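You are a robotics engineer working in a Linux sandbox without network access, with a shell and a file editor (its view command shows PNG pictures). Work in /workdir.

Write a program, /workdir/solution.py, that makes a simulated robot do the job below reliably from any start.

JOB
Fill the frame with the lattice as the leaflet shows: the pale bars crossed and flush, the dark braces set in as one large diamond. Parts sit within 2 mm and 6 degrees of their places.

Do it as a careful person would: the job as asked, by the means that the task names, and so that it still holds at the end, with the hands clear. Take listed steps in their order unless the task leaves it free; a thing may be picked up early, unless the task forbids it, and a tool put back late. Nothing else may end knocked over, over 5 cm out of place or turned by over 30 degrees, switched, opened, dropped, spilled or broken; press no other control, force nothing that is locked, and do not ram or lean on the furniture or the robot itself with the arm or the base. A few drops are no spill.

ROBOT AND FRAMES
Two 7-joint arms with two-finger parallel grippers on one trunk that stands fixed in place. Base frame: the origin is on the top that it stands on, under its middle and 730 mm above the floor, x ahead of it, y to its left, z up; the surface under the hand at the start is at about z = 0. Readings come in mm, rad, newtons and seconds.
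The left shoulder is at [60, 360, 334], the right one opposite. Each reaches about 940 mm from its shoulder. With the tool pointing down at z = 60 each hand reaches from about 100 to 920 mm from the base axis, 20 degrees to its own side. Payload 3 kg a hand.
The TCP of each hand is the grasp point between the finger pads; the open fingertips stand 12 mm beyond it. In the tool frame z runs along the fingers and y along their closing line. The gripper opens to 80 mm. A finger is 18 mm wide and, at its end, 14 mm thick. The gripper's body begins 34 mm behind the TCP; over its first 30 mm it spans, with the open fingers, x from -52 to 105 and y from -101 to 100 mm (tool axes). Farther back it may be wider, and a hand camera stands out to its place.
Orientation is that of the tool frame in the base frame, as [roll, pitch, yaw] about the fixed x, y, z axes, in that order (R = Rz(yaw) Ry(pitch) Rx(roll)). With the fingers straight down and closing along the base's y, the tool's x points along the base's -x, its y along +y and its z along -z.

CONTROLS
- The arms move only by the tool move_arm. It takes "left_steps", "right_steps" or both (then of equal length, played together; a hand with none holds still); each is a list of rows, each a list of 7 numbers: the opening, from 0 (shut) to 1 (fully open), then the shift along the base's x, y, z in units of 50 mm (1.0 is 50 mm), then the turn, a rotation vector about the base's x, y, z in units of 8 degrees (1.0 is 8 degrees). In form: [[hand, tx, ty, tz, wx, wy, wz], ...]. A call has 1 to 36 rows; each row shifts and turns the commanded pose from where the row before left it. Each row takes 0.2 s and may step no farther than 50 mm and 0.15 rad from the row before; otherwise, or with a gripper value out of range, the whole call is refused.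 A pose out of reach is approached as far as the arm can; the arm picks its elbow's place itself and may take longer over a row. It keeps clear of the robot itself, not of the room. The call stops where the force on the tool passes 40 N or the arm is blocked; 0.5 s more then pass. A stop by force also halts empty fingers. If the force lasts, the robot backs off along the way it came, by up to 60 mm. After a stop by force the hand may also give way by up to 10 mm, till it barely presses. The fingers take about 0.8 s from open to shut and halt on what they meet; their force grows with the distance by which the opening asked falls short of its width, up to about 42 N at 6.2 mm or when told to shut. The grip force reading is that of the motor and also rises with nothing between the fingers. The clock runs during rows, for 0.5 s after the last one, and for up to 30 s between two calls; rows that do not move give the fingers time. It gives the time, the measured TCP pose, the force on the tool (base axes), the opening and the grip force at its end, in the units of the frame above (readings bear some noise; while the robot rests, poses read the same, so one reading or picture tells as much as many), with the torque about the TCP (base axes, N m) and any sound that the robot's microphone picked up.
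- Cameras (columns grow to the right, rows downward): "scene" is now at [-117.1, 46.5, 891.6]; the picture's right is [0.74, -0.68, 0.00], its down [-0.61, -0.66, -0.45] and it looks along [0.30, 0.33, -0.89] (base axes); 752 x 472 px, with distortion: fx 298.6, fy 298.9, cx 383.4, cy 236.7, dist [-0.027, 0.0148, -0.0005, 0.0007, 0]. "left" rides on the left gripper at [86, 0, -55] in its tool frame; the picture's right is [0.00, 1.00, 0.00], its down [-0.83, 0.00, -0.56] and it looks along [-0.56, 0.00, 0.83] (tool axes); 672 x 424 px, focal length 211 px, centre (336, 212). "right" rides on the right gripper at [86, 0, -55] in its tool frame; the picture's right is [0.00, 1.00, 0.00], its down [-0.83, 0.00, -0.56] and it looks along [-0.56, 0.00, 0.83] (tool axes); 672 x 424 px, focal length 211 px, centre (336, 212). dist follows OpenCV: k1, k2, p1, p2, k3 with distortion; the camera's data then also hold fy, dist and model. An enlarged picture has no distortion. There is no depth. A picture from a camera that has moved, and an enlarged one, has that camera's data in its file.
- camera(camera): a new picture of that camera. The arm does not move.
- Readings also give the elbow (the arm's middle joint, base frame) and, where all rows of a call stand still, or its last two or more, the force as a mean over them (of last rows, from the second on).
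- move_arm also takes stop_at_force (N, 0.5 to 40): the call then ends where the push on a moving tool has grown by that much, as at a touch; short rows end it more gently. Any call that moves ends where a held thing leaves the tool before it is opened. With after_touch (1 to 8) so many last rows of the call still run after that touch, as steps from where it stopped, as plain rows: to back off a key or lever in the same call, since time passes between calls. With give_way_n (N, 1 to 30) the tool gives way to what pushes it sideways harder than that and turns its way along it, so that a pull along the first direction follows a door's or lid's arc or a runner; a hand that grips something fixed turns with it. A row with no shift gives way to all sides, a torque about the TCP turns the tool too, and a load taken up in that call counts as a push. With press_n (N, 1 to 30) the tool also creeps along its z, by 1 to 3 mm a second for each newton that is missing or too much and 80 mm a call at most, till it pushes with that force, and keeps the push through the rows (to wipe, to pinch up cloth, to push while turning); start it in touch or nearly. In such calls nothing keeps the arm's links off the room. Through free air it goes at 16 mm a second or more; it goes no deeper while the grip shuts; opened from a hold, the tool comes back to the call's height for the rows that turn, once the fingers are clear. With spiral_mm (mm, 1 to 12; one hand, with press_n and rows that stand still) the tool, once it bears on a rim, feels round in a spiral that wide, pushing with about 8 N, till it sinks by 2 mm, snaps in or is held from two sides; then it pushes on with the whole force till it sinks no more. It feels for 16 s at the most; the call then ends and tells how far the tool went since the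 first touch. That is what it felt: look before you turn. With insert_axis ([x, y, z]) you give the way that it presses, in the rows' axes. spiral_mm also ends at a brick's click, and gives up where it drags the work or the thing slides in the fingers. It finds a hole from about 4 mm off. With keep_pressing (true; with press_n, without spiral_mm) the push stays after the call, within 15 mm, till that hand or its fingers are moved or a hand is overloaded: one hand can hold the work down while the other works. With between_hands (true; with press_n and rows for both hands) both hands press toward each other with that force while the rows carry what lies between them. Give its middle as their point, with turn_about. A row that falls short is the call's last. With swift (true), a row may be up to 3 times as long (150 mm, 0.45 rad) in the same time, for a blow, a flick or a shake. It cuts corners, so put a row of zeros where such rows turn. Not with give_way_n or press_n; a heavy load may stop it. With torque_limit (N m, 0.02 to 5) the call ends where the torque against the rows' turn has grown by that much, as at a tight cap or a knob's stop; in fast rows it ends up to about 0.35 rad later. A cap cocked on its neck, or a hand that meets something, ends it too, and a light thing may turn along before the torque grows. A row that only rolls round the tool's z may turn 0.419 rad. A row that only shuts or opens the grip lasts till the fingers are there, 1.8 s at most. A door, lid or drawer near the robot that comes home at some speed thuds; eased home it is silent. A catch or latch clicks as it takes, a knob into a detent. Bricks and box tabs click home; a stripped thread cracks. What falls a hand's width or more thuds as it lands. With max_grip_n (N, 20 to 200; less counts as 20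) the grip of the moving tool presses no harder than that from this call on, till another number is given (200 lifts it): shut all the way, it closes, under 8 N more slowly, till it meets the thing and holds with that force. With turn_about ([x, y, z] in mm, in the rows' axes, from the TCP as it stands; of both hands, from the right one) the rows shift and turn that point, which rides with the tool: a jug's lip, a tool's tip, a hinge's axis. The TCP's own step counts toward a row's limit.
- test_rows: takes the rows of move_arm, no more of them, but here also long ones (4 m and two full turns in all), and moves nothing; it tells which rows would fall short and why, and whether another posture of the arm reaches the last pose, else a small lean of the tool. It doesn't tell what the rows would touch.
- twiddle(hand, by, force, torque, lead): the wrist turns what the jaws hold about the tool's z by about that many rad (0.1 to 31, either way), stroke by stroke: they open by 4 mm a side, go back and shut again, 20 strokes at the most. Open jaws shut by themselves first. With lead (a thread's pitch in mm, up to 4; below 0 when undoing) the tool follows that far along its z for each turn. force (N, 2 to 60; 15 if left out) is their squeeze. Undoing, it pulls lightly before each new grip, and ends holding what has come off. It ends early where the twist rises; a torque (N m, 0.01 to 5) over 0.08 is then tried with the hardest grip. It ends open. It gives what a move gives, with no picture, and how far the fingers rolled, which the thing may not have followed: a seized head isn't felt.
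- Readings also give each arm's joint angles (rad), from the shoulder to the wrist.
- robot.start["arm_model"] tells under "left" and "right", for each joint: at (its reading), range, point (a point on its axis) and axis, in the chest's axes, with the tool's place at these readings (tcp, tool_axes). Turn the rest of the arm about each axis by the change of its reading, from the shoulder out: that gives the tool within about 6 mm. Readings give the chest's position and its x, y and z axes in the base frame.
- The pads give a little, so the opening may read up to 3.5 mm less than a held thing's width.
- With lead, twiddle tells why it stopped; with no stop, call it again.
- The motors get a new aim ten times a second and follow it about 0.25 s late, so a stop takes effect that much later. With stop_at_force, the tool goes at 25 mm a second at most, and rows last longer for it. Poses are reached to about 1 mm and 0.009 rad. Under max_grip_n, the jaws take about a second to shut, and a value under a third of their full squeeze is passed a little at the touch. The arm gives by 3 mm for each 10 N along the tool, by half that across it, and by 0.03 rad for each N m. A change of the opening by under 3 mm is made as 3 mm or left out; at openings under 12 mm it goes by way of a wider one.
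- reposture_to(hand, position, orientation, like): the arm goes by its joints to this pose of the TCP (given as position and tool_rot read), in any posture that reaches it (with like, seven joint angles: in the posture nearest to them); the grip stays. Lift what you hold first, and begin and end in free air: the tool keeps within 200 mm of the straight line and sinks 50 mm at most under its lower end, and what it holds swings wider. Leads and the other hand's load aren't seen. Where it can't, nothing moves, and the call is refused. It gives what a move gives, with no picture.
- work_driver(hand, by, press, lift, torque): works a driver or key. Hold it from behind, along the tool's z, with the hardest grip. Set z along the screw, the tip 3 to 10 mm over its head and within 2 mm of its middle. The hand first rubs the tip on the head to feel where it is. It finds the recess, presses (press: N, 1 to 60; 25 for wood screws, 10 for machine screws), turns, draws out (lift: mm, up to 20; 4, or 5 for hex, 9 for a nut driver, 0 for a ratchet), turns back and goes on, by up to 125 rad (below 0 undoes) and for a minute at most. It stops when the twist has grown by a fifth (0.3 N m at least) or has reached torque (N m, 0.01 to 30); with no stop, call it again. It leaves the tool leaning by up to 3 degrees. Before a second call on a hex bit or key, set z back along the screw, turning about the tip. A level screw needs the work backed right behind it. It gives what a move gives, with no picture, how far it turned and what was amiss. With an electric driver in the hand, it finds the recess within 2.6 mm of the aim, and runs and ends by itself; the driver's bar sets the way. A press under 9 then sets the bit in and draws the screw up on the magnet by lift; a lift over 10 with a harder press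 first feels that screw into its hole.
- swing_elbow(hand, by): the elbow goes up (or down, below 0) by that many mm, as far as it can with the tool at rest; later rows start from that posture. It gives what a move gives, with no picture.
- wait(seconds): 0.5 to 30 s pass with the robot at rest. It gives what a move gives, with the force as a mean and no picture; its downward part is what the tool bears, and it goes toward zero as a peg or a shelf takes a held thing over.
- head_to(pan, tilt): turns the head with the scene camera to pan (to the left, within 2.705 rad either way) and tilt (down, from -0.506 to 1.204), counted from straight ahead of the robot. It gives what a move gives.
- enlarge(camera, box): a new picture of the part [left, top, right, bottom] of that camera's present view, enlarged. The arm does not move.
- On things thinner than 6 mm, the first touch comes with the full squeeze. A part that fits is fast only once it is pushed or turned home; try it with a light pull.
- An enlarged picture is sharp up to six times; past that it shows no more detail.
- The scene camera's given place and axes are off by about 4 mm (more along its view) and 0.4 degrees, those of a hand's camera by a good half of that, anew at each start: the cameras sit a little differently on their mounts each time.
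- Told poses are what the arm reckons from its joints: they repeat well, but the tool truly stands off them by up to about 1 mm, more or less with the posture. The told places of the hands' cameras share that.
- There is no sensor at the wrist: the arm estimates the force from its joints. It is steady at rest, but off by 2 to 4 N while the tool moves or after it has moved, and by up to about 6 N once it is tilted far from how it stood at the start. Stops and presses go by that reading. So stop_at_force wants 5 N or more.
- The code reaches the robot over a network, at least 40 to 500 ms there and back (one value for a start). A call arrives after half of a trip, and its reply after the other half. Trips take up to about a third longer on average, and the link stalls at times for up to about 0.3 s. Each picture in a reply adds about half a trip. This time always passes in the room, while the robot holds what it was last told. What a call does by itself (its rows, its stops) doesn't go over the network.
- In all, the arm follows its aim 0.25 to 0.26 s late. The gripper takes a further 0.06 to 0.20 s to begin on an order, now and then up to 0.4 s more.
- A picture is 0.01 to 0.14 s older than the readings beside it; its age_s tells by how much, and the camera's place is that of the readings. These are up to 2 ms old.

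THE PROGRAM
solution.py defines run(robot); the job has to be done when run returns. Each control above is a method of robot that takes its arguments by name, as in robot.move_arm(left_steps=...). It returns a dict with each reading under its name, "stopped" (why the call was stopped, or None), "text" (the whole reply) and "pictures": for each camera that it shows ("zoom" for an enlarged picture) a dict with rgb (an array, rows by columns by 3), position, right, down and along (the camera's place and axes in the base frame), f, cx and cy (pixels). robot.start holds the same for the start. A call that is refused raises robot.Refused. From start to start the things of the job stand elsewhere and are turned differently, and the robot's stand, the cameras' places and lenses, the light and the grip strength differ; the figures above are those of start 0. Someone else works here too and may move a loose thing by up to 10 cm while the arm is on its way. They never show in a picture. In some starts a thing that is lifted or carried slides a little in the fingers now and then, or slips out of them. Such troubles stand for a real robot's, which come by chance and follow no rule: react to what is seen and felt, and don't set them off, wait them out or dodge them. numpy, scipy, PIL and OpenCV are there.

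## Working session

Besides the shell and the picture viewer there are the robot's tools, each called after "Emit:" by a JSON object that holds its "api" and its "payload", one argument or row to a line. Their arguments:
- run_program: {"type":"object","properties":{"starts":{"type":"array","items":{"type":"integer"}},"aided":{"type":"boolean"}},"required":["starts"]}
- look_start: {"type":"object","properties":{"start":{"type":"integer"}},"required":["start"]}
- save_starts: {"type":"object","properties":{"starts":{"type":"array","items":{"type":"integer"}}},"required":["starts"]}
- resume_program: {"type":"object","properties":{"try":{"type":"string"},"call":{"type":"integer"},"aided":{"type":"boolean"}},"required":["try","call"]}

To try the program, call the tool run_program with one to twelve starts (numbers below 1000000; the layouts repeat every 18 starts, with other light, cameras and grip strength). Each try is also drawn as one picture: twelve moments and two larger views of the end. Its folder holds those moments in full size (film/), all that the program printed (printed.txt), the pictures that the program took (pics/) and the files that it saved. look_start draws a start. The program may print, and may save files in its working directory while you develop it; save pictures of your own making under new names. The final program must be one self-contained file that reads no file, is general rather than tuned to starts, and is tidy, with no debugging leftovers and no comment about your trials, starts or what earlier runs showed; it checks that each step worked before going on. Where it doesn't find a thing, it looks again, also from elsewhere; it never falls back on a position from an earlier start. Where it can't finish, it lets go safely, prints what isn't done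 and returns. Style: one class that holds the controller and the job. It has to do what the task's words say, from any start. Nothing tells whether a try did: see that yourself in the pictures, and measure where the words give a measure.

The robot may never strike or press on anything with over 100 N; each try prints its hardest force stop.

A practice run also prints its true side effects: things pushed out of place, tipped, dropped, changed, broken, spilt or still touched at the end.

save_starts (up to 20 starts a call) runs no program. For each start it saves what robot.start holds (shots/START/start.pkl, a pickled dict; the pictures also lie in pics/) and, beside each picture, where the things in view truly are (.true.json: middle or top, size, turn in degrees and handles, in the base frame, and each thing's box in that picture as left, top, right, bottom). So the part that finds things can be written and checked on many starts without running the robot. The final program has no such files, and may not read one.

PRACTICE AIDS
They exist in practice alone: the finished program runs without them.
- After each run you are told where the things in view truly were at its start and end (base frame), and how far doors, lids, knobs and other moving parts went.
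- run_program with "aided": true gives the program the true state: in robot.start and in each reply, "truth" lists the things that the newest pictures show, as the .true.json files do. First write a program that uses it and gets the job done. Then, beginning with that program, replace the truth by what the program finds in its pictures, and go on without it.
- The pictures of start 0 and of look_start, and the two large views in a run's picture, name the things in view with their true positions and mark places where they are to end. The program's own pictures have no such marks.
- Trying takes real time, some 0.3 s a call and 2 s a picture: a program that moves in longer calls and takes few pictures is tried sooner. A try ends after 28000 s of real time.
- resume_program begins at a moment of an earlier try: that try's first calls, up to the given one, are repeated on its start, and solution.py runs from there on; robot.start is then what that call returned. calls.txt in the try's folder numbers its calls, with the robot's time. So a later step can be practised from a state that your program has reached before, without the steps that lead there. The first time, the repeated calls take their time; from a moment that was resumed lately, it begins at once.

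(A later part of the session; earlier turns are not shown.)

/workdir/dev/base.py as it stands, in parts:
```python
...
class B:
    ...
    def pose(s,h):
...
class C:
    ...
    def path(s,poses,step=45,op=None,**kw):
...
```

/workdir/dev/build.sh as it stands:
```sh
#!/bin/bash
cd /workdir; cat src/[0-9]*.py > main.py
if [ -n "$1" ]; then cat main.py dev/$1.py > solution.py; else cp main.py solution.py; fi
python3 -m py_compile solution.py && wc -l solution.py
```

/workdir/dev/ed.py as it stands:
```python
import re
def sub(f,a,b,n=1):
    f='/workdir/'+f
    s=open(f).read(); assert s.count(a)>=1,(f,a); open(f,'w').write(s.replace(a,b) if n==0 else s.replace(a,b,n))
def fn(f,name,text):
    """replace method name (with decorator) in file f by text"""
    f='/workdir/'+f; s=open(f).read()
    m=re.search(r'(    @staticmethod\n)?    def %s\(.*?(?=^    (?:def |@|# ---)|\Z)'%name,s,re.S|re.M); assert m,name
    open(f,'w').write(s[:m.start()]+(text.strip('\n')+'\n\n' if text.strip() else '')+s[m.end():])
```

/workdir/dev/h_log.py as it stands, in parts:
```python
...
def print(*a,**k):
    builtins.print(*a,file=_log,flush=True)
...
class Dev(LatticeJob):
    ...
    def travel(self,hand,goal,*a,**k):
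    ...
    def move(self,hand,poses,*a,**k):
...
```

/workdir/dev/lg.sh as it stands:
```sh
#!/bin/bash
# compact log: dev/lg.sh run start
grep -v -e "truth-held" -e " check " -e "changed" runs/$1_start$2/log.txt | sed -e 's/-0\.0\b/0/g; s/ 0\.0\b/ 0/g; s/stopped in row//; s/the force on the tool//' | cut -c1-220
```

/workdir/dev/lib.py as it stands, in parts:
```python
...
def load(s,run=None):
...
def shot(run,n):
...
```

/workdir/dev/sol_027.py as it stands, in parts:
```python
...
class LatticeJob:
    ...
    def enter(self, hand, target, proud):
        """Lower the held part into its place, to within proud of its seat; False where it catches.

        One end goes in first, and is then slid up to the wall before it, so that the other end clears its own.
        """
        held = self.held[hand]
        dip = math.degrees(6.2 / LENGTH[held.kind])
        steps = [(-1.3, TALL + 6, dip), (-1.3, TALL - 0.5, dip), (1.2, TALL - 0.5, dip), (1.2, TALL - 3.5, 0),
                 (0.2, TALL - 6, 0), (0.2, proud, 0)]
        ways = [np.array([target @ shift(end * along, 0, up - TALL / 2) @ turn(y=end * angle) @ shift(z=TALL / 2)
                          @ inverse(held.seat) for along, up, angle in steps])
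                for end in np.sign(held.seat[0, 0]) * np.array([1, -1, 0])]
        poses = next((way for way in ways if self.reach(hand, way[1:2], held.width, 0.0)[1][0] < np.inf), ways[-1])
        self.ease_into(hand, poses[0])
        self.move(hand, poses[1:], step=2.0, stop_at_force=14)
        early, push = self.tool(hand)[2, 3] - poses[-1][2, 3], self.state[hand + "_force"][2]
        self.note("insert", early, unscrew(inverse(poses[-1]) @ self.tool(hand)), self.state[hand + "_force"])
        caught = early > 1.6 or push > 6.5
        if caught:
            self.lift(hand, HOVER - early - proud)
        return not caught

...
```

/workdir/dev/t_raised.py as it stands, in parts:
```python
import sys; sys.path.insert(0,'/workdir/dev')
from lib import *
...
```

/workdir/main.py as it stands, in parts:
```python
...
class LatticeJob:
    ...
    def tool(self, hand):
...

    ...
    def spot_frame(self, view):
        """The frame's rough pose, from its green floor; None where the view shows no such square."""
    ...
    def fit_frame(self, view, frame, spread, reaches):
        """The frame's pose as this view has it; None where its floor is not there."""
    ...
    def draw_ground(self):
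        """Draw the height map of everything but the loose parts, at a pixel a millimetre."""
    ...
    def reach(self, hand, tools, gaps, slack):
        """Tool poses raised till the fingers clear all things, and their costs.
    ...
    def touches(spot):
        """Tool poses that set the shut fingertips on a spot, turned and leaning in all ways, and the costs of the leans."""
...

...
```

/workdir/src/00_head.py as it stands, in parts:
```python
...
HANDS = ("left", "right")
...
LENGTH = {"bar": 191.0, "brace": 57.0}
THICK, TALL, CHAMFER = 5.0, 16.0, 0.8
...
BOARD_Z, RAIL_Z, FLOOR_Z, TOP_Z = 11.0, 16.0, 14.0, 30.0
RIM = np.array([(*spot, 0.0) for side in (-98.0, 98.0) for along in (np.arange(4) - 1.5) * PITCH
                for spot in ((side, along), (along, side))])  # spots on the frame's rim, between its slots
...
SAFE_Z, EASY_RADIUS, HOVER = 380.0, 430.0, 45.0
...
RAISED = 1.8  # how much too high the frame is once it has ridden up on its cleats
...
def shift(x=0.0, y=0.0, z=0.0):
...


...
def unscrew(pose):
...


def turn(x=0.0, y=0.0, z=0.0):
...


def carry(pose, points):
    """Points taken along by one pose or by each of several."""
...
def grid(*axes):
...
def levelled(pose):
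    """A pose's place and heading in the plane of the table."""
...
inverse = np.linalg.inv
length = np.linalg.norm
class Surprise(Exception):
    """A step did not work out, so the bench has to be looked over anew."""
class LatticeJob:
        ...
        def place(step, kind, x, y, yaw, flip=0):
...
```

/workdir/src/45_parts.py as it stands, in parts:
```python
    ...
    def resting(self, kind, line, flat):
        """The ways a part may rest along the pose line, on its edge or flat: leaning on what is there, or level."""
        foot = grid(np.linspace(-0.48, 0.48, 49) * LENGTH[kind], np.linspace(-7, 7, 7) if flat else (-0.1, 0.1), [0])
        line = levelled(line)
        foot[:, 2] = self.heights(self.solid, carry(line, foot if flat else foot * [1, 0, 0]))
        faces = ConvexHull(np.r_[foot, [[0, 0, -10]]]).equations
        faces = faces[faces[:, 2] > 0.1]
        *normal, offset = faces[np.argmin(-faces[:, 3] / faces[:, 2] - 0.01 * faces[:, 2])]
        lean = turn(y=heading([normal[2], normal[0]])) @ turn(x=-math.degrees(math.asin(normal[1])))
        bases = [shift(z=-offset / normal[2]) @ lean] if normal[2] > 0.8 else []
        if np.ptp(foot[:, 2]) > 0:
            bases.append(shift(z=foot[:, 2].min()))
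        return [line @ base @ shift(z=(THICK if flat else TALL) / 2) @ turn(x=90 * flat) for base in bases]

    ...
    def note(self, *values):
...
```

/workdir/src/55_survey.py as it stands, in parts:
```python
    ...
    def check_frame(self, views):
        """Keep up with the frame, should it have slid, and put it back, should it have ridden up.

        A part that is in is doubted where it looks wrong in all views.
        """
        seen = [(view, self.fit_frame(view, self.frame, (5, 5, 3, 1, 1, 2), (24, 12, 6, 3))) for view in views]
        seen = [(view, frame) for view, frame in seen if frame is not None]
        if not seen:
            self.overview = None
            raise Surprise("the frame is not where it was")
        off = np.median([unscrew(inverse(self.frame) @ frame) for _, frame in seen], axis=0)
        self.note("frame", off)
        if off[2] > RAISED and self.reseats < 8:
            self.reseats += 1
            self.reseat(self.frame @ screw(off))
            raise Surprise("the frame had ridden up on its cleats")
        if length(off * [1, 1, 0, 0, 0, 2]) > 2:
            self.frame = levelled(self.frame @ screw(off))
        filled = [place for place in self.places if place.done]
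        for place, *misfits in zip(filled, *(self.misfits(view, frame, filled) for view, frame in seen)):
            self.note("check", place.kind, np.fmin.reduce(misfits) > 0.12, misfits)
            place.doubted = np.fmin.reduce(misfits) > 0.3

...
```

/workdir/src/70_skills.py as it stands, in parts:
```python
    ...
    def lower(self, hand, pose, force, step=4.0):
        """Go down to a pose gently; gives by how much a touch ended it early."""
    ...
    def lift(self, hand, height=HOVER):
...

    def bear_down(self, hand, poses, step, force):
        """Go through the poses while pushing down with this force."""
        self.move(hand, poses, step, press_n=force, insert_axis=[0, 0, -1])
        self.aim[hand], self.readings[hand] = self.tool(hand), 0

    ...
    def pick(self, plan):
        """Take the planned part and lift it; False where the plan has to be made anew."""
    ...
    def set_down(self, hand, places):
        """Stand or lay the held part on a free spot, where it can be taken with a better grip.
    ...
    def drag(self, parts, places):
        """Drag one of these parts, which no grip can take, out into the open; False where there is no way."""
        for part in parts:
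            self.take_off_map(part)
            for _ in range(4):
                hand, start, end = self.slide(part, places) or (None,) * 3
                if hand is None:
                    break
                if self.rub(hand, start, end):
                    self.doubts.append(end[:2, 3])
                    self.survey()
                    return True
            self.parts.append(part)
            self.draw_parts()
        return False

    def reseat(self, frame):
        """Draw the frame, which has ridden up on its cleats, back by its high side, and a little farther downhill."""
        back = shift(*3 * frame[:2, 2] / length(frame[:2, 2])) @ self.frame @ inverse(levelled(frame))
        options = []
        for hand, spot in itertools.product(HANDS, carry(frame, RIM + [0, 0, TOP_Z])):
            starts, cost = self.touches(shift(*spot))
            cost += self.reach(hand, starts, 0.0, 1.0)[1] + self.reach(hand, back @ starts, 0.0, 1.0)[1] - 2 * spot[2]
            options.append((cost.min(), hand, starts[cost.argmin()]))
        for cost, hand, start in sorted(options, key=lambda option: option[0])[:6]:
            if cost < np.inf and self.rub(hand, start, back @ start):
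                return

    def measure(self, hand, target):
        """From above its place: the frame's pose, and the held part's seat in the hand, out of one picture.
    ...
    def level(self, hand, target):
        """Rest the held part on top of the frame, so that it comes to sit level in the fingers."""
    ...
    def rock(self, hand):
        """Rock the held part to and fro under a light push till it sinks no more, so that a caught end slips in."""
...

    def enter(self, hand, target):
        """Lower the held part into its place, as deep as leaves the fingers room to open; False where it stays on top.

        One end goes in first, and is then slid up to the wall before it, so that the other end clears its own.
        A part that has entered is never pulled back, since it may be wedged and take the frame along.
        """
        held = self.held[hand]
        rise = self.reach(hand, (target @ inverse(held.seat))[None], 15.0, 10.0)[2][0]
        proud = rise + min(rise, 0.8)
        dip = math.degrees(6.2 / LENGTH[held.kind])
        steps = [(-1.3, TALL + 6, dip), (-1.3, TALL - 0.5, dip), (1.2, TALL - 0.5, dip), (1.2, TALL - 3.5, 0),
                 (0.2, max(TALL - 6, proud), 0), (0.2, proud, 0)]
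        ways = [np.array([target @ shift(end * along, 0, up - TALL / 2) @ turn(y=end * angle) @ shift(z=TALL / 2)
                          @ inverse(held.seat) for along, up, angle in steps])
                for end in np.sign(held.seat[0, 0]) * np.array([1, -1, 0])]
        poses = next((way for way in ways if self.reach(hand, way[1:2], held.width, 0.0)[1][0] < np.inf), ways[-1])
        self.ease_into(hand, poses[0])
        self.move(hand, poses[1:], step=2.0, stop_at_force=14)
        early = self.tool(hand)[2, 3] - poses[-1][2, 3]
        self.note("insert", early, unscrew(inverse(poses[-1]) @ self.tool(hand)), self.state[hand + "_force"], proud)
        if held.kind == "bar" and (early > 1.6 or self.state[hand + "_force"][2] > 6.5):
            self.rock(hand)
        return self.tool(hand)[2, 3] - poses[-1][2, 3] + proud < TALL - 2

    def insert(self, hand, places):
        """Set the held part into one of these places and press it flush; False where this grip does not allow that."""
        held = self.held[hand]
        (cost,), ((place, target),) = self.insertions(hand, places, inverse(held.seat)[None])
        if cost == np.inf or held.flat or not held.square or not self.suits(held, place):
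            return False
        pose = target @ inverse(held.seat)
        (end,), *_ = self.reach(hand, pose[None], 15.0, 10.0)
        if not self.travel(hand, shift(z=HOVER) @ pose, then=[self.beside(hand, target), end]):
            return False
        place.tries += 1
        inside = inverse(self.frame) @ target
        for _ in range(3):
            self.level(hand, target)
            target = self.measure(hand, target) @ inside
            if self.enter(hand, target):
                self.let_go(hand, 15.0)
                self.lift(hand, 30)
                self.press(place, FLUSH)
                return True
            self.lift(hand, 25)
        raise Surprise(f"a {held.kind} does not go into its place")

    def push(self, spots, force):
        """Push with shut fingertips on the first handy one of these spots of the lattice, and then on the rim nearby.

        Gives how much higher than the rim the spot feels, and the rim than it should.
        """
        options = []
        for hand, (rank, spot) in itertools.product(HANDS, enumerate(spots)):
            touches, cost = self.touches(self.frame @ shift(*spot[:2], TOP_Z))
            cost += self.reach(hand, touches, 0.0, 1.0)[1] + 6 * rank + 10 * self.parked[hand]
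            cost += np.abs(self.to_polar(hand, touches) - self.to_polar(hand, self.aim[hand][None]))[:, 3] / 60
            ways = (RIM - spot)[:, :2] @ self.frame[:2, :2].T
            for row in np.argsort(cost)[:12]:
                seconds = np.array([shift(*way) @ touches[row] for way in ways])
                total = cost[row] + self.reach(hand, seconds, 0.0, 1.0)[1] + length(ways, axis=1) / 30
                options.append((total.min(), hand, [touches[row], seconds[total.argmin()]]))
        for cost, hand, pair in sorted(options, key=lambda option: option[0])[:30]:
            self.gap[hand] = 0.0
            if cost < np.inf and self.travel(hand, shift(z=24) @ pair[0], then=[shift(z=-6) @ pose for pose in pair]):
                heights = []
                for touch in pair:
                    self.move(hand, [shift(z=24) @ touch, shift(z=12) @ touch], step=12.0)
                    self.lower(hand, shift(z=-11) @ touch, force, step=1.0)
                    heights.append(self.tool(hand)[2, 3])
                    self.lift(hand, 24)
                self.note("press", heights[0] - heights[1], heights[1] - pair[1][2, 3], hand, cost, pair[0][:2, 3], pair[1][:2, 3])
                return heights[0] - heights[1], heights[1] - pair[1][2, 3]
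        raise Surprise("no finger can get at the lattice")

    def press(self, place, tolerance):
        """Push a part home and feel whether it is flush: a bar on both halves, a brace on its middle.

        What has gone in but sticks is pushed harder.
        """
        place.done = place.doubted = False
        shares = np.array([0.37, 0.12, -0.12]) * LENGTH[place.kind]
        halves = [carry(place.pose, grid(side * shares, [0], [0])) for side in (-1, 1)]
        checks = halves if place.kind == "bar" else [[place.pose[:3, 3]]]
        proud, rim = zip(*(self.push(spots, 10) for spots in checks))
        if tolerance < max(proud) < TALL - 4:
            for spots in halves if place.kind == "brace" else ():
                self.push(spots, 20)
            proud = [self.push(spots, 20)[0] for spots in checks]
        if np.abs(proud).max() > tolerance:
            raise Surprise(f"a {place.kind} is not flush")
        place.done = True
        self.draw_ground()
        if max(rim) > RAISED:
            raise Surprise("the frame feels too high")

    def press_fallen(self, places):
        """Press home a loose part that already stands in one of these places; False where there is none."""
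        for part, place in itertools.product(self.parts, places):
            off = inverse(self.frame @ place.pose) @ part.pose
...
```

```bash
cd /workdir; cat > /tmp/e.py <<'E'
import sys; sys.path.insert(0,'/workdir/dev')
from ed import *
S='src/70_skills.py'
fn(S,'rock','')
fn(S,'bear_down','')
fn(S,'rub','''    def rub(self, hand, start, moves):
        """Set the shut fingertips on a thing and draw it along under a light push; False where the arm can't."""
        self.gap[hand] = 0.0
        if not self.travel(hand, shift(z=HOVER) @ start, then=[start, moves[-1] @ start]):
            return False
        self.lower(hand, shift(z=6) @ start, 8)
        self.lower(hand, shift(z=-8) @ start, 5, step=1.0)
        touch = self.aim[hand]
        way = [move @ touch for move in moves]
        step = 3.0 if length(way[-1][:3, 3] - touch[:3, 3]) > 25 else 1.2
        self.move(hand, [touch] * 5 + way, step, press_n=7, insert_axis=[0, 0, -1])
        self.aim[hand], self.readings[hand] = self.tool(hand), 0
        self.note("rub", touch[2, 3] - start[2, 3], self.tool(hand)[:3, 3] - way[-1][:3, 3], self.state[hand + "_force"])
        self.lift(hand)
        return True

    def rub_highest(self, spots, moves):
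        """Rub on the highest of these spots that is handy."""
        options = []
        for hand, spot in itertools.product(HANDS, spots):
            starts, cost = self.touches(shift(*spot))
            cost += self.reach(hand, starts, 0.0, 1.0)[1] + self.reach(hand, moves[-1] @ starts, 0.0, 1.0)[1]
            options.append((cost.min() - 2 * spot[2] + 3 * self.parked[hand], hand, starts[cost.argmin()]))
        for cost, hand, start in sorted(options, key=lambda option: option[0])[:6]:
            if cost < np.inf and self.rub(hand, start, moves):
                return
''')
sub(S,"if self.rub(hand, start, end):","if self.rub(hand, start, [end @ inverse(start)]):")
fn(S,'reseat','''    def reseat(self, frame):
        """Draw the frame, which has ridden up on its cleats, back by its high side, and on downhill against the others."""
        back = shift(*6 * frame[:2, 2] / length(frame[:2, 2])) @ self.frame @ inverse(levelled(frame))
        self.rub_highest(carry(frame, RIM + [0, 0, TOP_Z]), [back])

    def coax(self, place, proud, sweep):
        """Rub the higher half of a bar that has caught towards its low end and from side to side, till it drops in."""
        seat, side = levelled(self.frame @ place.pose), math.copysign(1, proud[1] - proud[0])
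        along = side * np.array([0.37, 0.12]) * LENGTH["bar"]
        spots = np.c_[along, [0, 0], TOP_Z + np.mean(proud) + along * (proud[1] - proud[0]) / (0.74 * LENGTH["bar"])]
        moves = [seat @ shift(x * side, y) @ inverse(seat) for x, y in ((-3, 0), (-3, sweep), (-3, -sweep), (0, 0))]
        self.rub_highest(carry(seat, spots), moves)
''')
sub(S,'''        A part that has entered is never pulled back, since it may be wedged and take the frame along.
''','''        An upper bar that has entered at all stays in, since it may be wedged and would take the frame along.
''')
sub(S,"False where it stays on top.","False where it catches.")
sub(S,"def enter(self, hand, target):","def enter(self, hand, target, upper):")
sub(S,'''        if held.kind == "bar" and (early > 1.6 or self.state[hand + "_force"][2] > 6.5):
            self.rock(hand)
        return self.tool(hand)[2, 3] - poses[-1][2, 3] + proud < TALL - 2
''','''        return early < TALL - 2 if upper else early < 1.6 and self.state[hand + "_force"][2] < 6.5
''')
sub(S,"if self.enter(hand, target):","if self.enter(hand, target, upper=place.step == 3):")
sub(S,"            self.lift(hand, 25)\n","            self.lift(hand, 30)\n")
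fn(S,'press','''    def press(self, place, tolerance):
        """Push a part home and feel whether it is flush: a bar on both halves, a brace on its middle.

        What has gone in but sticks is coaxed and pushed harder.
        """
        place.done = place.doubted = False
        shares = np.array([0.37, 0.12, -0.12]) * LENGTH[place.kind]
        halves = [carry(levelled(place.pose), grid(side * shares, [0], [0])) for side in (-1, 1)]
        checks = halves if place.kind == "bar" else [[place.pose[:3, 3]]]
        proud, rim = zip(*(self.push(spots, 10) for spots in checks))
        for sweep in (4, 6, 8) if place.kind == "bar" else [0]:
            if max(proud) > tolerance and min(proud) < TALL - 4:
                if place.kind == "bar":
                    self.coax(place, proud, sweep)
                for spots in halves if place.kind == "brace" else ():
                    self.push(spots, 20)
                proud, rim = zip(*(self.push(spots, 20) for spots in checks))
        if np.abs(proud).max() > tolerance:
            raise Surprise(f"a {place.kind} is not flush")
        place.done = True
        self.draw_ground()
        if max(rim) > RAISED:
            raise Surprise("the frame feels too high")
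''')
sub('src/45_parts.py',"faces = faces[faces[:, 2] > 0.1]","faces = faces[faces[:, 2] > 0.001]")
E
python3 /tmp/e.py
cat dev/h_log.py - > dev/h_coax.py <<'E'

class Bed(Dev):
    """practice only: spoil upper-bar insertions over and over"""
    rng=None; cycles=0
    def truly(self,tag):
        h=min(HANDS,key=lambda h:self.parked[h]); T=self.robot.camera(camera=h).get('truth') or []
        self.note(tag,[(t['name'][8:13],np.array(t['centre']),t['yaw'],t['tilt']) for t in T if 'frame' in t['name'] or 'board' in t['name'] or 'bar' in t['name'] and t['centre'][2]>23.5])
    def rub(self,*a):
        r=super().rub(*a); self.truly('  rubbed'); return r
    def enter(self,hand,target,upper):
        if not upper: return super().enter(hand,target,upper)
        if self.rng is None: self.rng=np.random.default_rng(int(abs(self.frame[0,3]*1e5)))
        r=self.rng
        for k in range(8):
            e=[turn(z=r.choice([-1,1])*r.uniform(.9,1.4)),shift(r.choice([-1,1])*r.uniform(1.8,2.8)),shift(y=r.choice([-1,1])*r.uniform(.8,1.2))@turn(z=r.choice([-1,1])*r.uniform(.4,.8))][r.integers(3)]
            self.note('SPOIL',unscrew(e)); ok=super().enter(hand,target@e,upper)
            z=(self.tool(hand)@self.held[hand].seat)[2,3]-22
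            if ok and z>1.6: self.truly('  CAUGHT'); return True
            self.lift(hand,30); self.level(hand,target); inside=inverse(self.last)@target; target=self.measure(hand,target)@inside
        return super().enter(hand,target,upper)
    def measure(self,*a):
        self.last=super().measure(*a); return self.last
    def advance(self,missing):
        if len(missing)<=8:
            self.cycles+=1
            if self.cycles>=2: self.truly('END'); raise SystemExit
            for p in self.places[3:6]:
                p.done=False; p.pressed=2; self.parts.append(SimpleNamespace(kind='bar',pose=self.frame@p.pose,tries=0))
            self.draw_ground(); return
        if self.cycles:
            for p in self.places[3:6]:
                q=[q for q in self.parts if q.kind=='bar' and length(q.pose[:3,3]-(self.frame@p.pose)[:3,3])<3]
                if q and not p.done:
                    plan=self.plan(q,[p]); keep=self.parts; 
                    if plan and self.pick(plan): self.insert(plan.hand,[p]) or self.set_down(plan.hand,[p])
                    return
        super().advance(missing)
def run(robot):
    try: Bed(robot).run()
    except SystemExit: pass
    except Exception: print(traceback.format_exc())
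E
dev/build.sh h_coax
```

```text
1669 solution.py
```

Emit:
{"api": "run_program", "payload": {
  "starts": [22,29,31,35],
  "aided": true
}}

```text
start 22: the program ran to its end; ended at 1223 s after 696 calls; force stops 10, the hardest at 40 N; side effects: none; picture: runs/036_start22/film.png
truly, at the start (base frame, mm): notched bar middle [188.0, 99.0, 17.0], turned 138.0 degrees; notched bar middle [292.0, 170.0, 19.0], turned -90.0 degrees; notched bar middle [334.0, 170.0, 19.0], turned -90.0 degrees; notched bar middle [376.0, 170.0, 19.0], turned -90.0 degrees; notched bar middle [418.0, 170.0, 19.0], turned -90.0 degrees; notched bar middle [460.0, 170.0, 19.0], turned -90.0 degrees; pointed brace middle [191.0, -49.0, 8.0], turned -86.0 degrees; pointed brace middle [493.0, -301.0, 19.0], turned -67.0 degrees; pointed brace middle [334.0, -265.0, 19.0], turned 112.0 degrees; pointed brace middle [425.0, -248.0, 19.0], turned -88.0 degrees; pointed brace middle [464.0, -481.0, 19.0], turned 24.0 degrees; pointed brace middle [201.0, -361.0, 19.0], turned 137.0 degrees; pointed brace middle [499.0, -433.0, 19.0], turned -166.0 degrees; pointed brace middle [299.0, -348.0, 19.0], turned 117.0 degrees; lattice panel leaflet middle [644.0, -103.0, 133.0], turned -92.0 degrees; lattice frame middle [343.0, -100.0, 20.0], turned -90.0 degrees
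truly, at the end (base frame, mm): notched bar middle [390.0, -100.0, 22.0], turned 90.0 degrees; notched bar middle [344.0, -100.0, 22.0], turned -90.0 degrees; notched bar middle [298.0, -101.0, 22.0], turned -90.0 degrees; notched bar middle [344.0, -146.0, 22.0], turned 0.0 degrees; notched bar middle [344.0, -100.0, 22.0], turned 0.0 degrees; notched bar middle [344.0, -54.0, 22.0], turned 0.0 degrees; pointed brace middle [191.0, -49.0, 8.0], turned -86.0 degrees; pointed brace middle [493.0, -301.0, 19.0], turned -67.0 degrees; pointed brace middle [334.0, -265.0, 19.0], turned 112.0 degrees; pointed brace middle [425.0, -248.0, 19.0], turned -88.0 degrees; pointed brace middle [464.0, -481.0, 19.0], turned 24.0 degrees; pointed brace middle [201.0, -361.0, 19.0], turned 137.0 degrees; pointed brace middle [499.0, -433.0, 19.0], turned -166.0 degrees; pointed brace middle [299.0, -348.0, 19.0], turned 117.0 degrees

start 29: the program ran to its end; ended at 1411 s after 639 calls; force stops 3, the hardest at 40 N; side effects: none; picture: runs/036_start29/film.png
truly, at the start (base frame, mm): notched bar middle [186.0, 294.0, 10.0], turned 73.0 degrees; notched bar middle [292.0, 270.0, 19.0], turned -90.0 degrees; notched bar middle [334.0, 270.0, 19.0], turned -90.0 degrees; notched bar middle [376.0, 270.0, 19.0], turned -90.0 degrees; notched bar middle [418.0, 270.0, 19.0], turned -90.0 degrees; notched bar middle [460.0, 270.0, 19.0], turned -90.0 degrees; pointed brace middle [323.0, -403.0, 15.0], turned 95.0 degrees; pointed brace middle [369.0, -152.0, 19.0], turned -169.0 degrees; pointed brace middle [525.0, -200.0, 3.0], turned 96.0 degrees; pointed brace middle [503.0, -68.0, 19.0], turned 70.0 degrees; pointed brace middle [407.0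, -386.0, 19.0], turned 5.0 degrees; pointed brace middle [247.0, -388.0, 19.0], turned 41.0 degrees; pointed brace middle [268.0, -168.0, 19.0], turned -121.0 degrees; pointed brace middle [302.0, -247.0, 19.0], turned -155.0 degrees; lattice panel leaflet middle [640.0, 0.0, 133.0], turned -90.0 degrees; lattice frame middle [343.0, 0.0, 20.0], turned -90.0 degrees
truly, at the end (base frame, mm): notched bar middle [390.0, -1.0, 22.0], turned 90.0 degrees; notched bar middle [343.0, -1.0, 22.0], turned -90.0 degrees; notched bar middle [297.0, -1.0, 22.0], turned -90.0 degrees; notched bar middle [344.0, -47.0, 22.0], turned 0.0 degrees; notched bar middle [343.0, -1.0, 22.0], turned -180.0 degrees; notched bar middle [344.0, 46.0, 22.0], turned -180.0 degrees; pointed brace middle [323.0, -403.0, 15.0], turned 95.0 degrees; pointed brace middle [369.0, -152.0, 19.0], turned -169.0 degrees; pointed brace middle [525.0, -200.0, 3.0], turned 96.0 degrees; pointed brace middle [503.0, -68.0, 19.0], turned 70.0 degrees; pointed brace middle [407.0, -386.0, 19.0], turned 5.0 degrees; pointed brace middle [247.0, -388.0, 19.0], turned 41.0 degrees; pointed brace middle [268.0, -168.0, 19.0], turned -121.0 degrees; pointed brace middle [302.0, -247.0, 19.0], turned -155.0 degrees

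start 31: the program ran to its end; ended at 2375 s after 1136 calls; force stops 4, the hardest at 40 N; side effects: none; picture: runs/036_start31/film.png
truly, at the start (base frame, mm): notched bar middle [284.0, 620.0, 19.0], turned -90.0 degrees; notched bar middle [326.0, 620.0, 19.0], turned -90.0 degrees; notched bar middle [368.0, 620.0, 19.0], turned -90.0 degrees; notched bar middle [410.0, 620.0, 19.0], turned -90.0 degrees; pointed brace middle [429.0, 67.0, 19.0], turned -45.0 degrees; pointed brace middle [482.0, 367.0, 3.0], turned -107.0 degrees; pointed brace middle [445.0, 176.0, 19.0], turned 23.0 degrees; pointed brace middle [308.0, 212.0, 19.0], turned 164.0 degrees; pointed brace middle [151.0, 12.0, 19.0], turned -146.0 degrees; pointed brace middle [185.0, 116.0, 19.0], turned 176.0 degrees; pointed brace middle [166.0, 79.0, 19.0], turned 148.0 degrees; pointed brace middle [288.0, 80.0, 19.0], turned 143.0 degrees; lattice panel leaflet middle [593.0, 377.0, 133.0], turned -89.0 degrees; lattice frame middle [293.0, 350.0, 20.0], turned -90.0 degrees; lattice panel parts board middle [305.0, 350.0, 8.0], turned -90.0 degrees
truly, at the end (base frame, mm): notched bar middle [248.0, 351.0, 22.0], turned -90.0 degrees; notched bar middle [294.0, 351.0, 22.0], turned 90.0 degrees; notched bar middle [340.0, 351.0, 22.0], turned -90.0 degrees; notched bar middle [294.0, 351.0, 22.0], turned -180.0 degrees; notched bar middle [294.0, 305.0, 22.0], turned 180.0 degrees; notched bar middle [294.0, 397.0, 22.0], turned 180.0 degrees; pointed brace middle [429.0, 67.0, 19.0], turned -45.0 degrees; pointed brace middle [482.0, 367.0, 3.0], turned -107.0 degrees; pointed brace middle [445.0, 176.0, 19.0], turned 23.0 degrees; pointed brace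 middle [308.0, 212.0, 19.0], turned 164.0 degrees; pointed brace middle [151.0, 12.0, 19.0], turned -146.0 degrees; pointed brace middle [185.0, 116.0, 19.0], turned 176.0 degrees; pointed brace middle [166.0, 79.0, 19.0], turned 148.0 degrees; pointed brace middle [288.0, 80.0, 19.0], turned 143.0 degrees

start 35: the program ran to its end; ended at 1213 s after 693 calls; force stops 7, the hardest at 40 N; side effects: none; picture: runs/036_start35/film.png
truly, at the start (base frame, mm): notched bar middle [183.0, 645.0, 11.0], turned 58.0 degrees; notched bar middle [292.0, 620.0, 19.0], turned -90.0 degrees; notched bar middle [334.0, 620.0, 19.0], turned -90.0 degrees; notched bar middle [376.0, 620.0, 19.0], turned -90.0 degrees; notched bar middle [418.0, 620.0, 19.0], turned -90.0 degrees; notched bar middle [460.0, 620.0, 19.0], turned -90.0 degrees; pointed brace middle [402.0, 57.0, 19.0], turned -3.0 degrees; pointed brace middle [498.0, 321.0, 19.0], turned -148.0 degrees; pointed brace middle [496.0, 378.0, 19.0], turned -28.0 degrees; pointed brace middle [461.0, 165.0, 19.0], turned -74.0 degrees; pointed brace middle [357.0, -45.0, 17.0], turned -87.0 degrees; pointed brace middle [181.0, 231.0, 8.0], turned 145.0 degrees; pointed brace middle [435.0, 0.0, 19.0], turned -22.0 degrees; pointed brace middle [189.0, 30.0, 16.0], turned 5.0 degrees; lattice panel leaflet middle [651.0, 335.0, 133.0], turned -90.0 degrees; lattice frame middle [343.0, 350.0, 20.0], turned -90.0 degrees
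truly, at the end (base frame, mm): notched bar middle [297.0, 350.0, 22.0], turned 90.0 degrees; notched bar middle [343.0, 350.0, 22.0], turned -90.0 degrees; notched bar middle [390.0, 350.0, 22.0], turned -90.0 degrees; notched bar middle [343.0, 303.0, 22.0], turned -180.0 degrees; notched bar middle [343.0, 350.0, 22.0], turned -180.0 degrees; notched bar middle [344.0, 396.0, 22.0], turned -180.0 degrees; pointed brace middle [402.0, 57.0, 19.0], turned -3.0 degrees; pointed brace middle [498.0, 321.0, 19.0], turned -148.0 degrees; pointed brace middle [496.0, 378.0, 19.0], turned -28.0 degrees; pointed brace middle [461.0, 165.0, 19.0], turned -74.0 degrees; pointed brace middle [357.0, -45.0, 17.0], turned -87.0 degrees; pointed brace middle [181.0, 231.0, 8.0], turned 145.0 degrees; pointed brace middle [435.0, 0.0, 19.0], turned -22.0 degrees; pointed brace middle [189.0, 30.0, 16.0], turned 5.0 degrees
```

```bash
cd /workdir; for s in 22 29 31 35; do echo == $s; dev/lg.sh 036 $s | grep -E "CAUGHT|rubbed|Looking|press|stop" | sed -e 's/(panel[^)]*)//; s/ \(left\|right\) [0-9.]* \[.*//; s/#[0-9]* *//' | awk '/CAUGHT/{printf "\n"} {printf "%s | ", $0}' | sed 's/[0-9]* press//g; s/\.00//g; s/\.0//g' | cut -c1-620; echo; done
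```

```text
== 22
  0.10 -0.50 |   -0.20 -0.40 |   0 -0.48 |   0.30 -0.60 |   0.30 -0.70 |   0.20 -0.50 | 
 311 CAUGHT ((bar [343 -52 31] 1 176) (frame [343 -100 20] -90 0) ) |   3.80 -0.60 |   15.10 -0.50 |  355 stop left None [-0.7 -0.4 -15.8] (0.80 -0.70 2.30) |  357 rubbed ((frame [343 -101 20] -90 0) ) |   0.10 -0.60 |   0 -0.50 | 
 424 CAUGHT ((bar [343 -99 31] -1 176) (frame [342 -100 20] -90 0) ) |   15.10 -0.50 |   2.60 -0.30 |  472 rubbed ((frame [343 -100 20] -90 0) ) |   0 -0.50 |   0.40 -0.60 | 
 570 CAUGHT ((bar [341 -146 32] 0 177) (frame [343 -100 20] -90 0) ) |   14.30 -0.29 |   5.50 -0.50 |  614 stop right row 20 (right hand): F passed its  [2.6 -2.5 -14.5] (-1 0.70 3.70) |  616 rubbed ((frame [343 -100 20] -90 0) ) |   -0.20 -0.29 |   0.50 -0.60 | 
 673 CAUGHT ((bar [343 -101 31] 1 176) (frame [343 -100 20] -90 0) ) |   14.40 -0.28 |   0.10 -0.40 |  720 rubbed ((frame [343 -100 20] -90 0) ) |   0.30 -0.58 |   -0.10 -0.40 | 
 776 CAUGHT ((bar [342 -53 32] 1 176) (frame [343 -100 20] -90 0) ) |   3 -0.38 |  797 stop right row 2 (right hand): F passed its l [-0.5 0.3 2.6] (-1 2.60 -0.60) |   0 -0.40 |  819 stop right row 12 (right hand): F passed its  [-0.1 0.6 4.8] (-1.50 1.40 -1.60) |  826 rubbed ((frame [343 -100 20] -90 0) ) |   0.40 -0.68 |   -0.20 -0.30 | 
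 902 CAUGHT ((bar [341 -146 32] 180 177) (frame [343 -100 20] -90 0) ) |  908 stop right row 3 (right hand): F passed its l [0.6 0.3 2.2] (-0.50 1.80 3.60) |   14.40 -0.29 |   5.50 -0.50 |  949 rubbed ((bar [340 -147 32] -180 177) (frame [343 -100 20] -90 0) ) |  960 stop right row 16 (right hand): F passed its  [0.6 0.5 10.7] (-2.70 1 -0.20) |   14.30 -0.29 |   5.80 -0.60 |  993 rubbed ((bar [340 -147 32] -180 177) (frame [343 -100 20] -90 0) ) |  997 stop right row 2 (right hand): F passed its l [0.6 -0.6 2] (-1.30 1.20 2.20) |  14.40 -0.39 |  6 -0.50 | 1041 rubbed ((bar [339 -147 32] -180 177) (frame [343 -100
1182 CAUGHT ((bar [344 -146 28] 0 179) (frame [344 -100 20] -90 0) ) | 1199 stop right row 14 (right hand): F passed its  [0.3 -0.1 10.7] (-2.50 0.40 -1.10) |  0 -0.29 |  0.10 -0.50 | 

== 29
  0 -0.20 |   -0.10 -0.10 |   -0.20 02 |   -0.10 -0.20 |   -0.10 0.40 |   0 0.10 | 
 441 CAUGHT ((bar [342 46 24] -180 178) (frame [343 0 20] -90 0) ) |   0 0.10 |   -0.10 0.10 | 
 514 CAUGHT ((bar [346 -1 32] 0 177) (frame [343 0 20] -90 0) ) |   5.40 0.10 |   15 0 |  570 rubbed ((bar [345 -1 32] 0 177) (frame [344 -1 20] -90 0) ) |   6.90 -0.10 |   0 0.10 |  626 stop left row 24 (left hand): F passed its l [4.1 -4.6 -0.1] (-1.30 1.10 1.40) |  628 rubbed ((frame [344 -1 20] -90 0) ) |   0.20 0 |   0.10 0.10 | 
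 740 CAUGHT ((bar [346 -46 32] 0 177) (frame [343 0 20] -90 0) ) |   5.80 -0.10 |   15 0.10 |  796 rubbed ((bar [345 -47 32] 0 177) (frame [344 0 20] -90 0) ) |   5.90 0.10 |   -0.20 0.20 |  856 rubbed ((frame [343 0 20] -90 0) ) |   0.10 0 |   -0.30 0.30 | 
 985 CAUGHT ((bar [343 -45 31] -1 176) (frame [343 0 20] -90 0) ) |  15.20 0 |  2.80 -0.10 | 1041 stop right None [-0.3 -0.6 -13.8] (1.30 -0.50 1.10) | 1043 rubbed ((frame [344 0 20] -90 0) ) |  -0.10 -0.28 |  0.20 -0.20 | 
1121 CAUGHT ((bar [341 46 32] -180 177) (frame [344 0 20] -90 0) ) | 1130 stop left row 2 (left hand): F passed its li [0.2 0.3 3.3] (-1.40 0 3) |  15 0.20 |  5.90 0.10 | 1178 rubbed ((bar [342 45 32] -180 177) (frame [343 -1 20] -90 0) ) |  1.60 13.32 |  5.30 0.30 | 1231 rubbed ((frame [344 0 20] -90 0) ) |  -0.10 0.22 |  0.10 0 | 
1302 CAUGHT ((bar [344 1 32] -179 176) (frame [344 -1 20] -90 0) ) |  3.70 0.10 | 1328 stop left row 2 (left hand): F passed its li [0.2 -0.2 3.2] (0 0.10 2.10) |  0 0.20 | 1361 rubbed ((frame [343 -1 20] -90 0) ) |  0 0.10 |  -0.10 0.20 | 

== 31
  0.20 -0.19 |  181 stop left row 14 (left hand): F passed its l [0.7 0.3 10.8] (0.50 0.50 1.20) |   -0.30 -0.19 |   0 -0.20 |   -0.10 -0.39 | Looking again: a bar is not where it was. | Looking again: the left hand does not hold its bar. | Looking again: the right hand does not hold its bar. |  544 stop right row 1 (right hand): the held thing left the tool; the commanded pose is now the measured one [0 0.1 -44.8] (0 1.20 -1.40) |   0 -0.40 |   -0.10 -0.49 | 
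 743 CAUGHT ((bar [293 304 30] 179 175) (frame [293 350 20] -90 0) ) |   14 -0.14 |   2.20 -0.18 |  812 stop right None [0.2 0.4 -8.9] (0.90 -0.40 1.70) |  814 rubbed ((frame [294 350 20] -90 0) ) |   0 -0.30 |   -0.20 -0.30 | 
 889 CAUGHT ((bar [297 350 32] 180 177) (frame [294 351 20] -90 0) ) |   4.10 -0.44 |   14.30 -09 |  949 rubbed ((bar [298 350 32] 180 177) (frame [294 351 20] -90 0) ) |   3.50 -0.24 |   14.40 -0.19 | 1001 rubbed ((bar [299 351 32] -180 177) (frame [294 350 20] -90 0) ) |  3.70 -0.34 | 1025 stop left row 2 (left hand): F passed its li [0 -0.2 3.3] (0.70 0.10 0.70) |  14.50 -0.29 | 1055 rubbed ((bar [300 350 32] -180 177) (frame [294 350 20] -90 0) ) |  3.30 -0.34 |  14.40 -09 | Looking again: a bar is not flush. | 
1182 CAUGHT ((bar [293 396 28] -180 176)  (frame [293 350 20] -90 0)) |  0.10 -0.54 |  -0.30 -0.18 | 
1270 CAUGHT ((bar [292 349 32] -180 177) (frame [293 350 20] -90 0) ) |  14.60 -0.24 |  3.70 01 | 1324 rubbed ((bar [292 349 32] -179 177)) | 1347 stop left None [1.2 -0.4 -14.8] (0.80 -3.30 7.20) | 1349 rubbed ((frame [293 350 20] -90 0) ) |  0 -0.44 |  0 -09 | 
1512 CAUGHT () |  14.30 -0.34 |  2.10 -08 | 1583 rubbed () |  0.10 -0.40 |  0.10 -0.30 | 
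1670 CAUGHT ((bar [296 397 32] -180 177) (frame [294 351 20] -90 0) ) |  3.80 -0.34 |  14.50 02 | 1730 rubbed ((bar [297 396 32] 180 177) (frame [294 351 20] -90 0) ) |  3.60 -0.34 |  14.50 -08 | 1781 rubbed ((bar [298 396 32] 180 177) (frame [294 350 20] -90 0) ) |  3.50 -0.34 | 1804 stop left row 2 (left hand): F passed its li [-0.3 0.1 2.6] (0.10 1.10 0) |  13.90 0.42 | 1834 rubbed ((bar [298 396 32] 180 177) (frame [294 350 20] -90 0) ) |  3.40 -0.34 |  14.60 -0.18 | Looking again: a bar is not flush. | 
1968 CAUGHT ((bar [297 350 32] 180 177) (bar [298 396 32] 180 177) (frame [294 350 20] -90 0) ) |  5.80 -0.40 |  15.20 -0.50 | 2025 rubbed ((bar [296 350 32] -180 177) (bar [298 397 32] 180 177) (frame [294 351 20] -90 0) ) |  4.10 -0.49 |  15.50 -0.60 | 2083 stop right None [-0.6 -0.9 -15.2] (-2.70 -4.90 8.50) | 2085 rubbed ((bar [298 397 32] 180 177) (frame [294 351 20] -90 0) ) |  -0.50 -09 |  0 -0.40 | Looking again: no bar is within reach. | 
2266 CAUGHT ((bar [294 398 31] -179 176) (frame [294 351 20] -90 0) ) |  2.50 -0.44 |  -0.20 -08 | 2327 stop left row 13 (left hand): F passed its l [2.4 2.3 0.3] (0 -0.10 -1.10) | 2328 rubbed ((frame [294 351 20] -90 0) ) |  -0.10 -0.44 |  -0.50 0.22 | 

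== 35
  -0.10 0 |   -0.30 0 |   -0.30 01 |   -0.10 01 |   0.20 0.10 |   0 0.41 | 
 376 CAUGHT ((bar [344 303 33] 180 176) (frame [344 350 20] -90 0) ) |   -0.10 -0.29 |  400 stop left row 14 (left hand): F passed its l [0.9 -0.4 11.3] (0.20 0.80 0.20) |   0.50 -0.18 | 
 469 CAUGHT ((bar [347 350 32] 180 177) (frame [344 350 20] -90 0) ) |   5.60 -0.29 |  490 stop left row 2 (left hand): F passed its li [-0.6 -0.4 2.5] (0 2.30 1.40) |   14.40 -08 |  516 rubbed ((bar [346 349 32] 180 177) (frame [344 349 20] -90 0) ) |   3.90 -0.34 |  536 stop left row 2 (left hand): F passed its li [0.2 0.1 2.3] (-0.70 1.40 1.40) |   14.30 -08 |  560 stop left None [0.1 -0.5 -14.3] (-0.80 -1 4.20) |  561 rubbed ((frame [344 349 20] -90 0) ) |   0 -0.54 |   0 -0.18 | 
 618 CAUGHT ((bar [342 396 32] 180 177) (frame [344 350 20] -90 0) ) |   14.30 -09 |   4.30 -08 |  665 stop left None [-1.3 0.2 -14] (-0.20 2.40 2.90) |  666 rubbed ((frame [344 350 20] -90 0) ) |  681 stop left row 19 (left hand): F passed its l [1.5 0.8 10.9] (0.20 1 1.20) |   -0.30 -09 |   0 -0.18 | 
 775 CAUGHT ((bar [342 304 32] 180 177) (frame [343 350 20] -90 0) ) |   14.60 -0.29 |   4.20 -0.28 |  823 rubbed ((bar [341 303 32] -180 177) (frame [343 350 20] -90 0) ) |   14.20 -0.19 |   3.80 02 |  866 rubbed ((bar [341 303 32] -180 177) (frame [343 350 20] -90 0) ) |   13.60 -0.49 |   -0.10 02 |  913 rubbed ((frame [343 351 20] -90 0) ) |   0 -0.29 |   -0.20 -08 | 
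 978 CAUGHT ((bar [342 351 24] 180 179)  (frame [343 351 20] -90 0)) |   -0.10 -0.19 |  0.10 -0.18 | 
1034 CAUGHT ((bar [341 397 32] 180 177) (frame [343 351 20] -90 0) ) |  14.40 -0.29 |  4.20 -0.28 | 1082 rubbed ((bar [341 397 32] 180 177) (frame [343 351 20] -90 0) ) | 1085 stop left row 2 (left hand): F passed its li [-0.1 -0.1 2.5] (0.10 1.50 1.40) |  14.60 -0.29 |  3.90 -0.18 | 1126 rubbed ((bar [341 395 32] -180 177) (frame [343 350 20] -90 0) ) | 1138 stop left row 18 (left hand): F passed its l [-0.1 -0.7 10.8] (0.20 0.70 3.50) |  13.60 -0.19 |  0 -0.18 | 1174 rubbed ((frame [343 350 20] -90 0) ) | 1188 stop left row 18 (left hand): F passed its l [0.4 -0.4 10.8] (0.20 0.10 2.80) |  -0.30 -0.19 |  -0.10 
```

```bash
cd /workdir; cat > /tmp/e.py <<'E'
import sys; sys.path.insert(0,'/workdir/dev')
from ed import *
S='src/70_skills.py'
sub(S,"((-3, 0), (-3, sweep), (-3, -sweep), (0, 0))","((-6, 0), (-8, sweep), (-11, -sweep), (-13, 0))")
sub(S,'''                    self.move(hand, [shift(z=24) @ touch, shift(z=12) @ touch], step=12.0)
                    self.lower(hand, shift(z=-11) @ touch, force, step=1.0)
''','''                    self.move(hand, [shift(z=24) @ touch, shift(z=20) @ touch], step=12.0)
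                    if not self.lower(hand, shift(z=2) @ touch, force, step=1.5):
                        self.lower(hand, shift(z=-11) @ touch, force, step=0.5)
''')
V='src/55_survey.py'
sub(V,'''        seen = [(view, self.fit_frame(view, self.frame, (5, 5, 3, 1, 1, 2), (24, 12, 6, 3))) for view in views]
        seen = [(view, frame) for view, frame in seen if frame is not None]
''','''        seen = []
        for view in views:
            guess = self.spot_frame(view)
            if guess is None or length(guess[:2, 3] - self.frame[:2, 3]) < 10:
                guess = self.frame
            frame = self.fit_frame(view, guess, (5, 5, 3, 1, 1, 2), (24, 12, 6, 3))
            seen += [(view, frame)] * (frame is not None)
''')
E
python3 /tmp/e.py; dev/build.sh h_coax
cat > dev/t_spot.py <<'E'
import sys; sys.path.insert(0,'/workdir/dev')
from lib import *
import os
ok=[];none=0
for folder in sorted(sum([glob.glob(f'/workdir/runs/{r}_start*') for r in sys.argv[1:]],[])):
    run=os.path.basename(folder); N=len(glob.glob(folder+'/v*.pkl'))
    for n in range(10,min(N,130)+1):
        d=pickle.load(open(folder+'/v%03d.pkl'%n,'rb')); F=d['job']['frame']; p=np.array(d['pic']['position'])
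        if F is None or length(p[:2]-F[:2,3])>120 or p[2]<190 or len(d['job']['tint'])<2: continue
        J,v,d=shot(run,n); g=J.spot_frame(v)
        if g is None: none+=1; continue
        o=unscrew(inverse(J.frame)@g); ok.append(o[[0,1,5]])
        if length(o[:2])>6: print(run,n,o,[t['centre'] for t in d['truth'] or [] if 'frame' in t['name']],J.frame[:2,3])
print(len(ok),none); print(np.percentile(ok,[0,1,5,50,95,99,100],axis=0).T)
E
python3 dev/t_spot.py 025 027 2>&1 | tail -20
```

```text
1675 solution.py
027_start20 90 [ 2.09 -6.53  0.    0.    0.   -0.07] [[344.0, 0.0, 20.0]] [342.9   -0.47]
027_start22 26 [-0.12  6.51  0.    0.    0.   -0.04] [[343.0, -100.0, 20.0]] [ 343.13 -100.51]
027_start22 61 [-2.12 11.51  0.    0.    0.   -0.04] [[343.0, -101.0, 20.0]] [ 343.13 -100.51]
027_start24 36 [ 2.38 -9.36  0.    0.    0.   -0.15] [[343.0, -100.0, 20.0]] [342.6  -99.65]
027_start26 14 [-1.3  10.12  0.    0.    0.    0.21] [[343.0, 0.0, 20.0]] [342.26   0.87]
027_start29 61 [2.96 5.82 0.   0.   0.   1.49] [[343.0, 0.0, 20.0]] [343.25   1.29]
027_start29 75 [  0.75 -18.29   0.     0.     0.     0.  ] [[344.0, -13.0, 23.0]] [343.25   1.29]
027_start29 76 [ 1.75 -9.29  0.    0.    0.    0.  ] [[344.0, -13.0, 23.0]] [343.25   1.29]
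027_start29 77 [  1.75 -12.29   0.     0.     0.     0.  ] [[344.0, -13.0, 23.0]] [343.25   1.29]
027_start29 90 [-0.77 -8.52  0.    0.    0.   -0.45] [[343.0, -15.0, 23.0]] [344.7   -4.48]
027_start29 91 [  0.22 -10.52   0.     0.     0.    -0.45] [[343.0, -15.0, 23.0]] [344.7   -4.48]
027_start29 92 [ -5.99 -12.29   0.     0.     0.     0.29] [[343.0, -15.0, 23.0]] [344.7   -4.48]
027_start31 66 [-9.62  1.74  0.    0.    0.    0.03] [[294.0, 350.0, 20.0]] [293.62 350.25]
027_start34 13 [ 1.88 -7.17  0.    0.    0.   -0.06] [[343.0, 200.0, 20.0]] [342.11 199.17]
027_start34 53 [-0.84 -7.14  0.    0.    0.   -0.3 ] [[342.0, 200.0, 20.0]] [343.81 200.15]
027_start34 91 [ 0.16 -7.15  0.    0.    0.   -0.3 ] [[343.0, 200.0, 20.0]] [343.81 200.15]
219 19
[[ -9.62  -2.44  -1.3    0.19   2.1    2.89   2.96]
 [-18.29 -11.97  -7.15  -0.14   5.65   7.63  11.51]
 [ -0.73  -0.45  -0.3    0.     0.21   0.25   1.49]]
```

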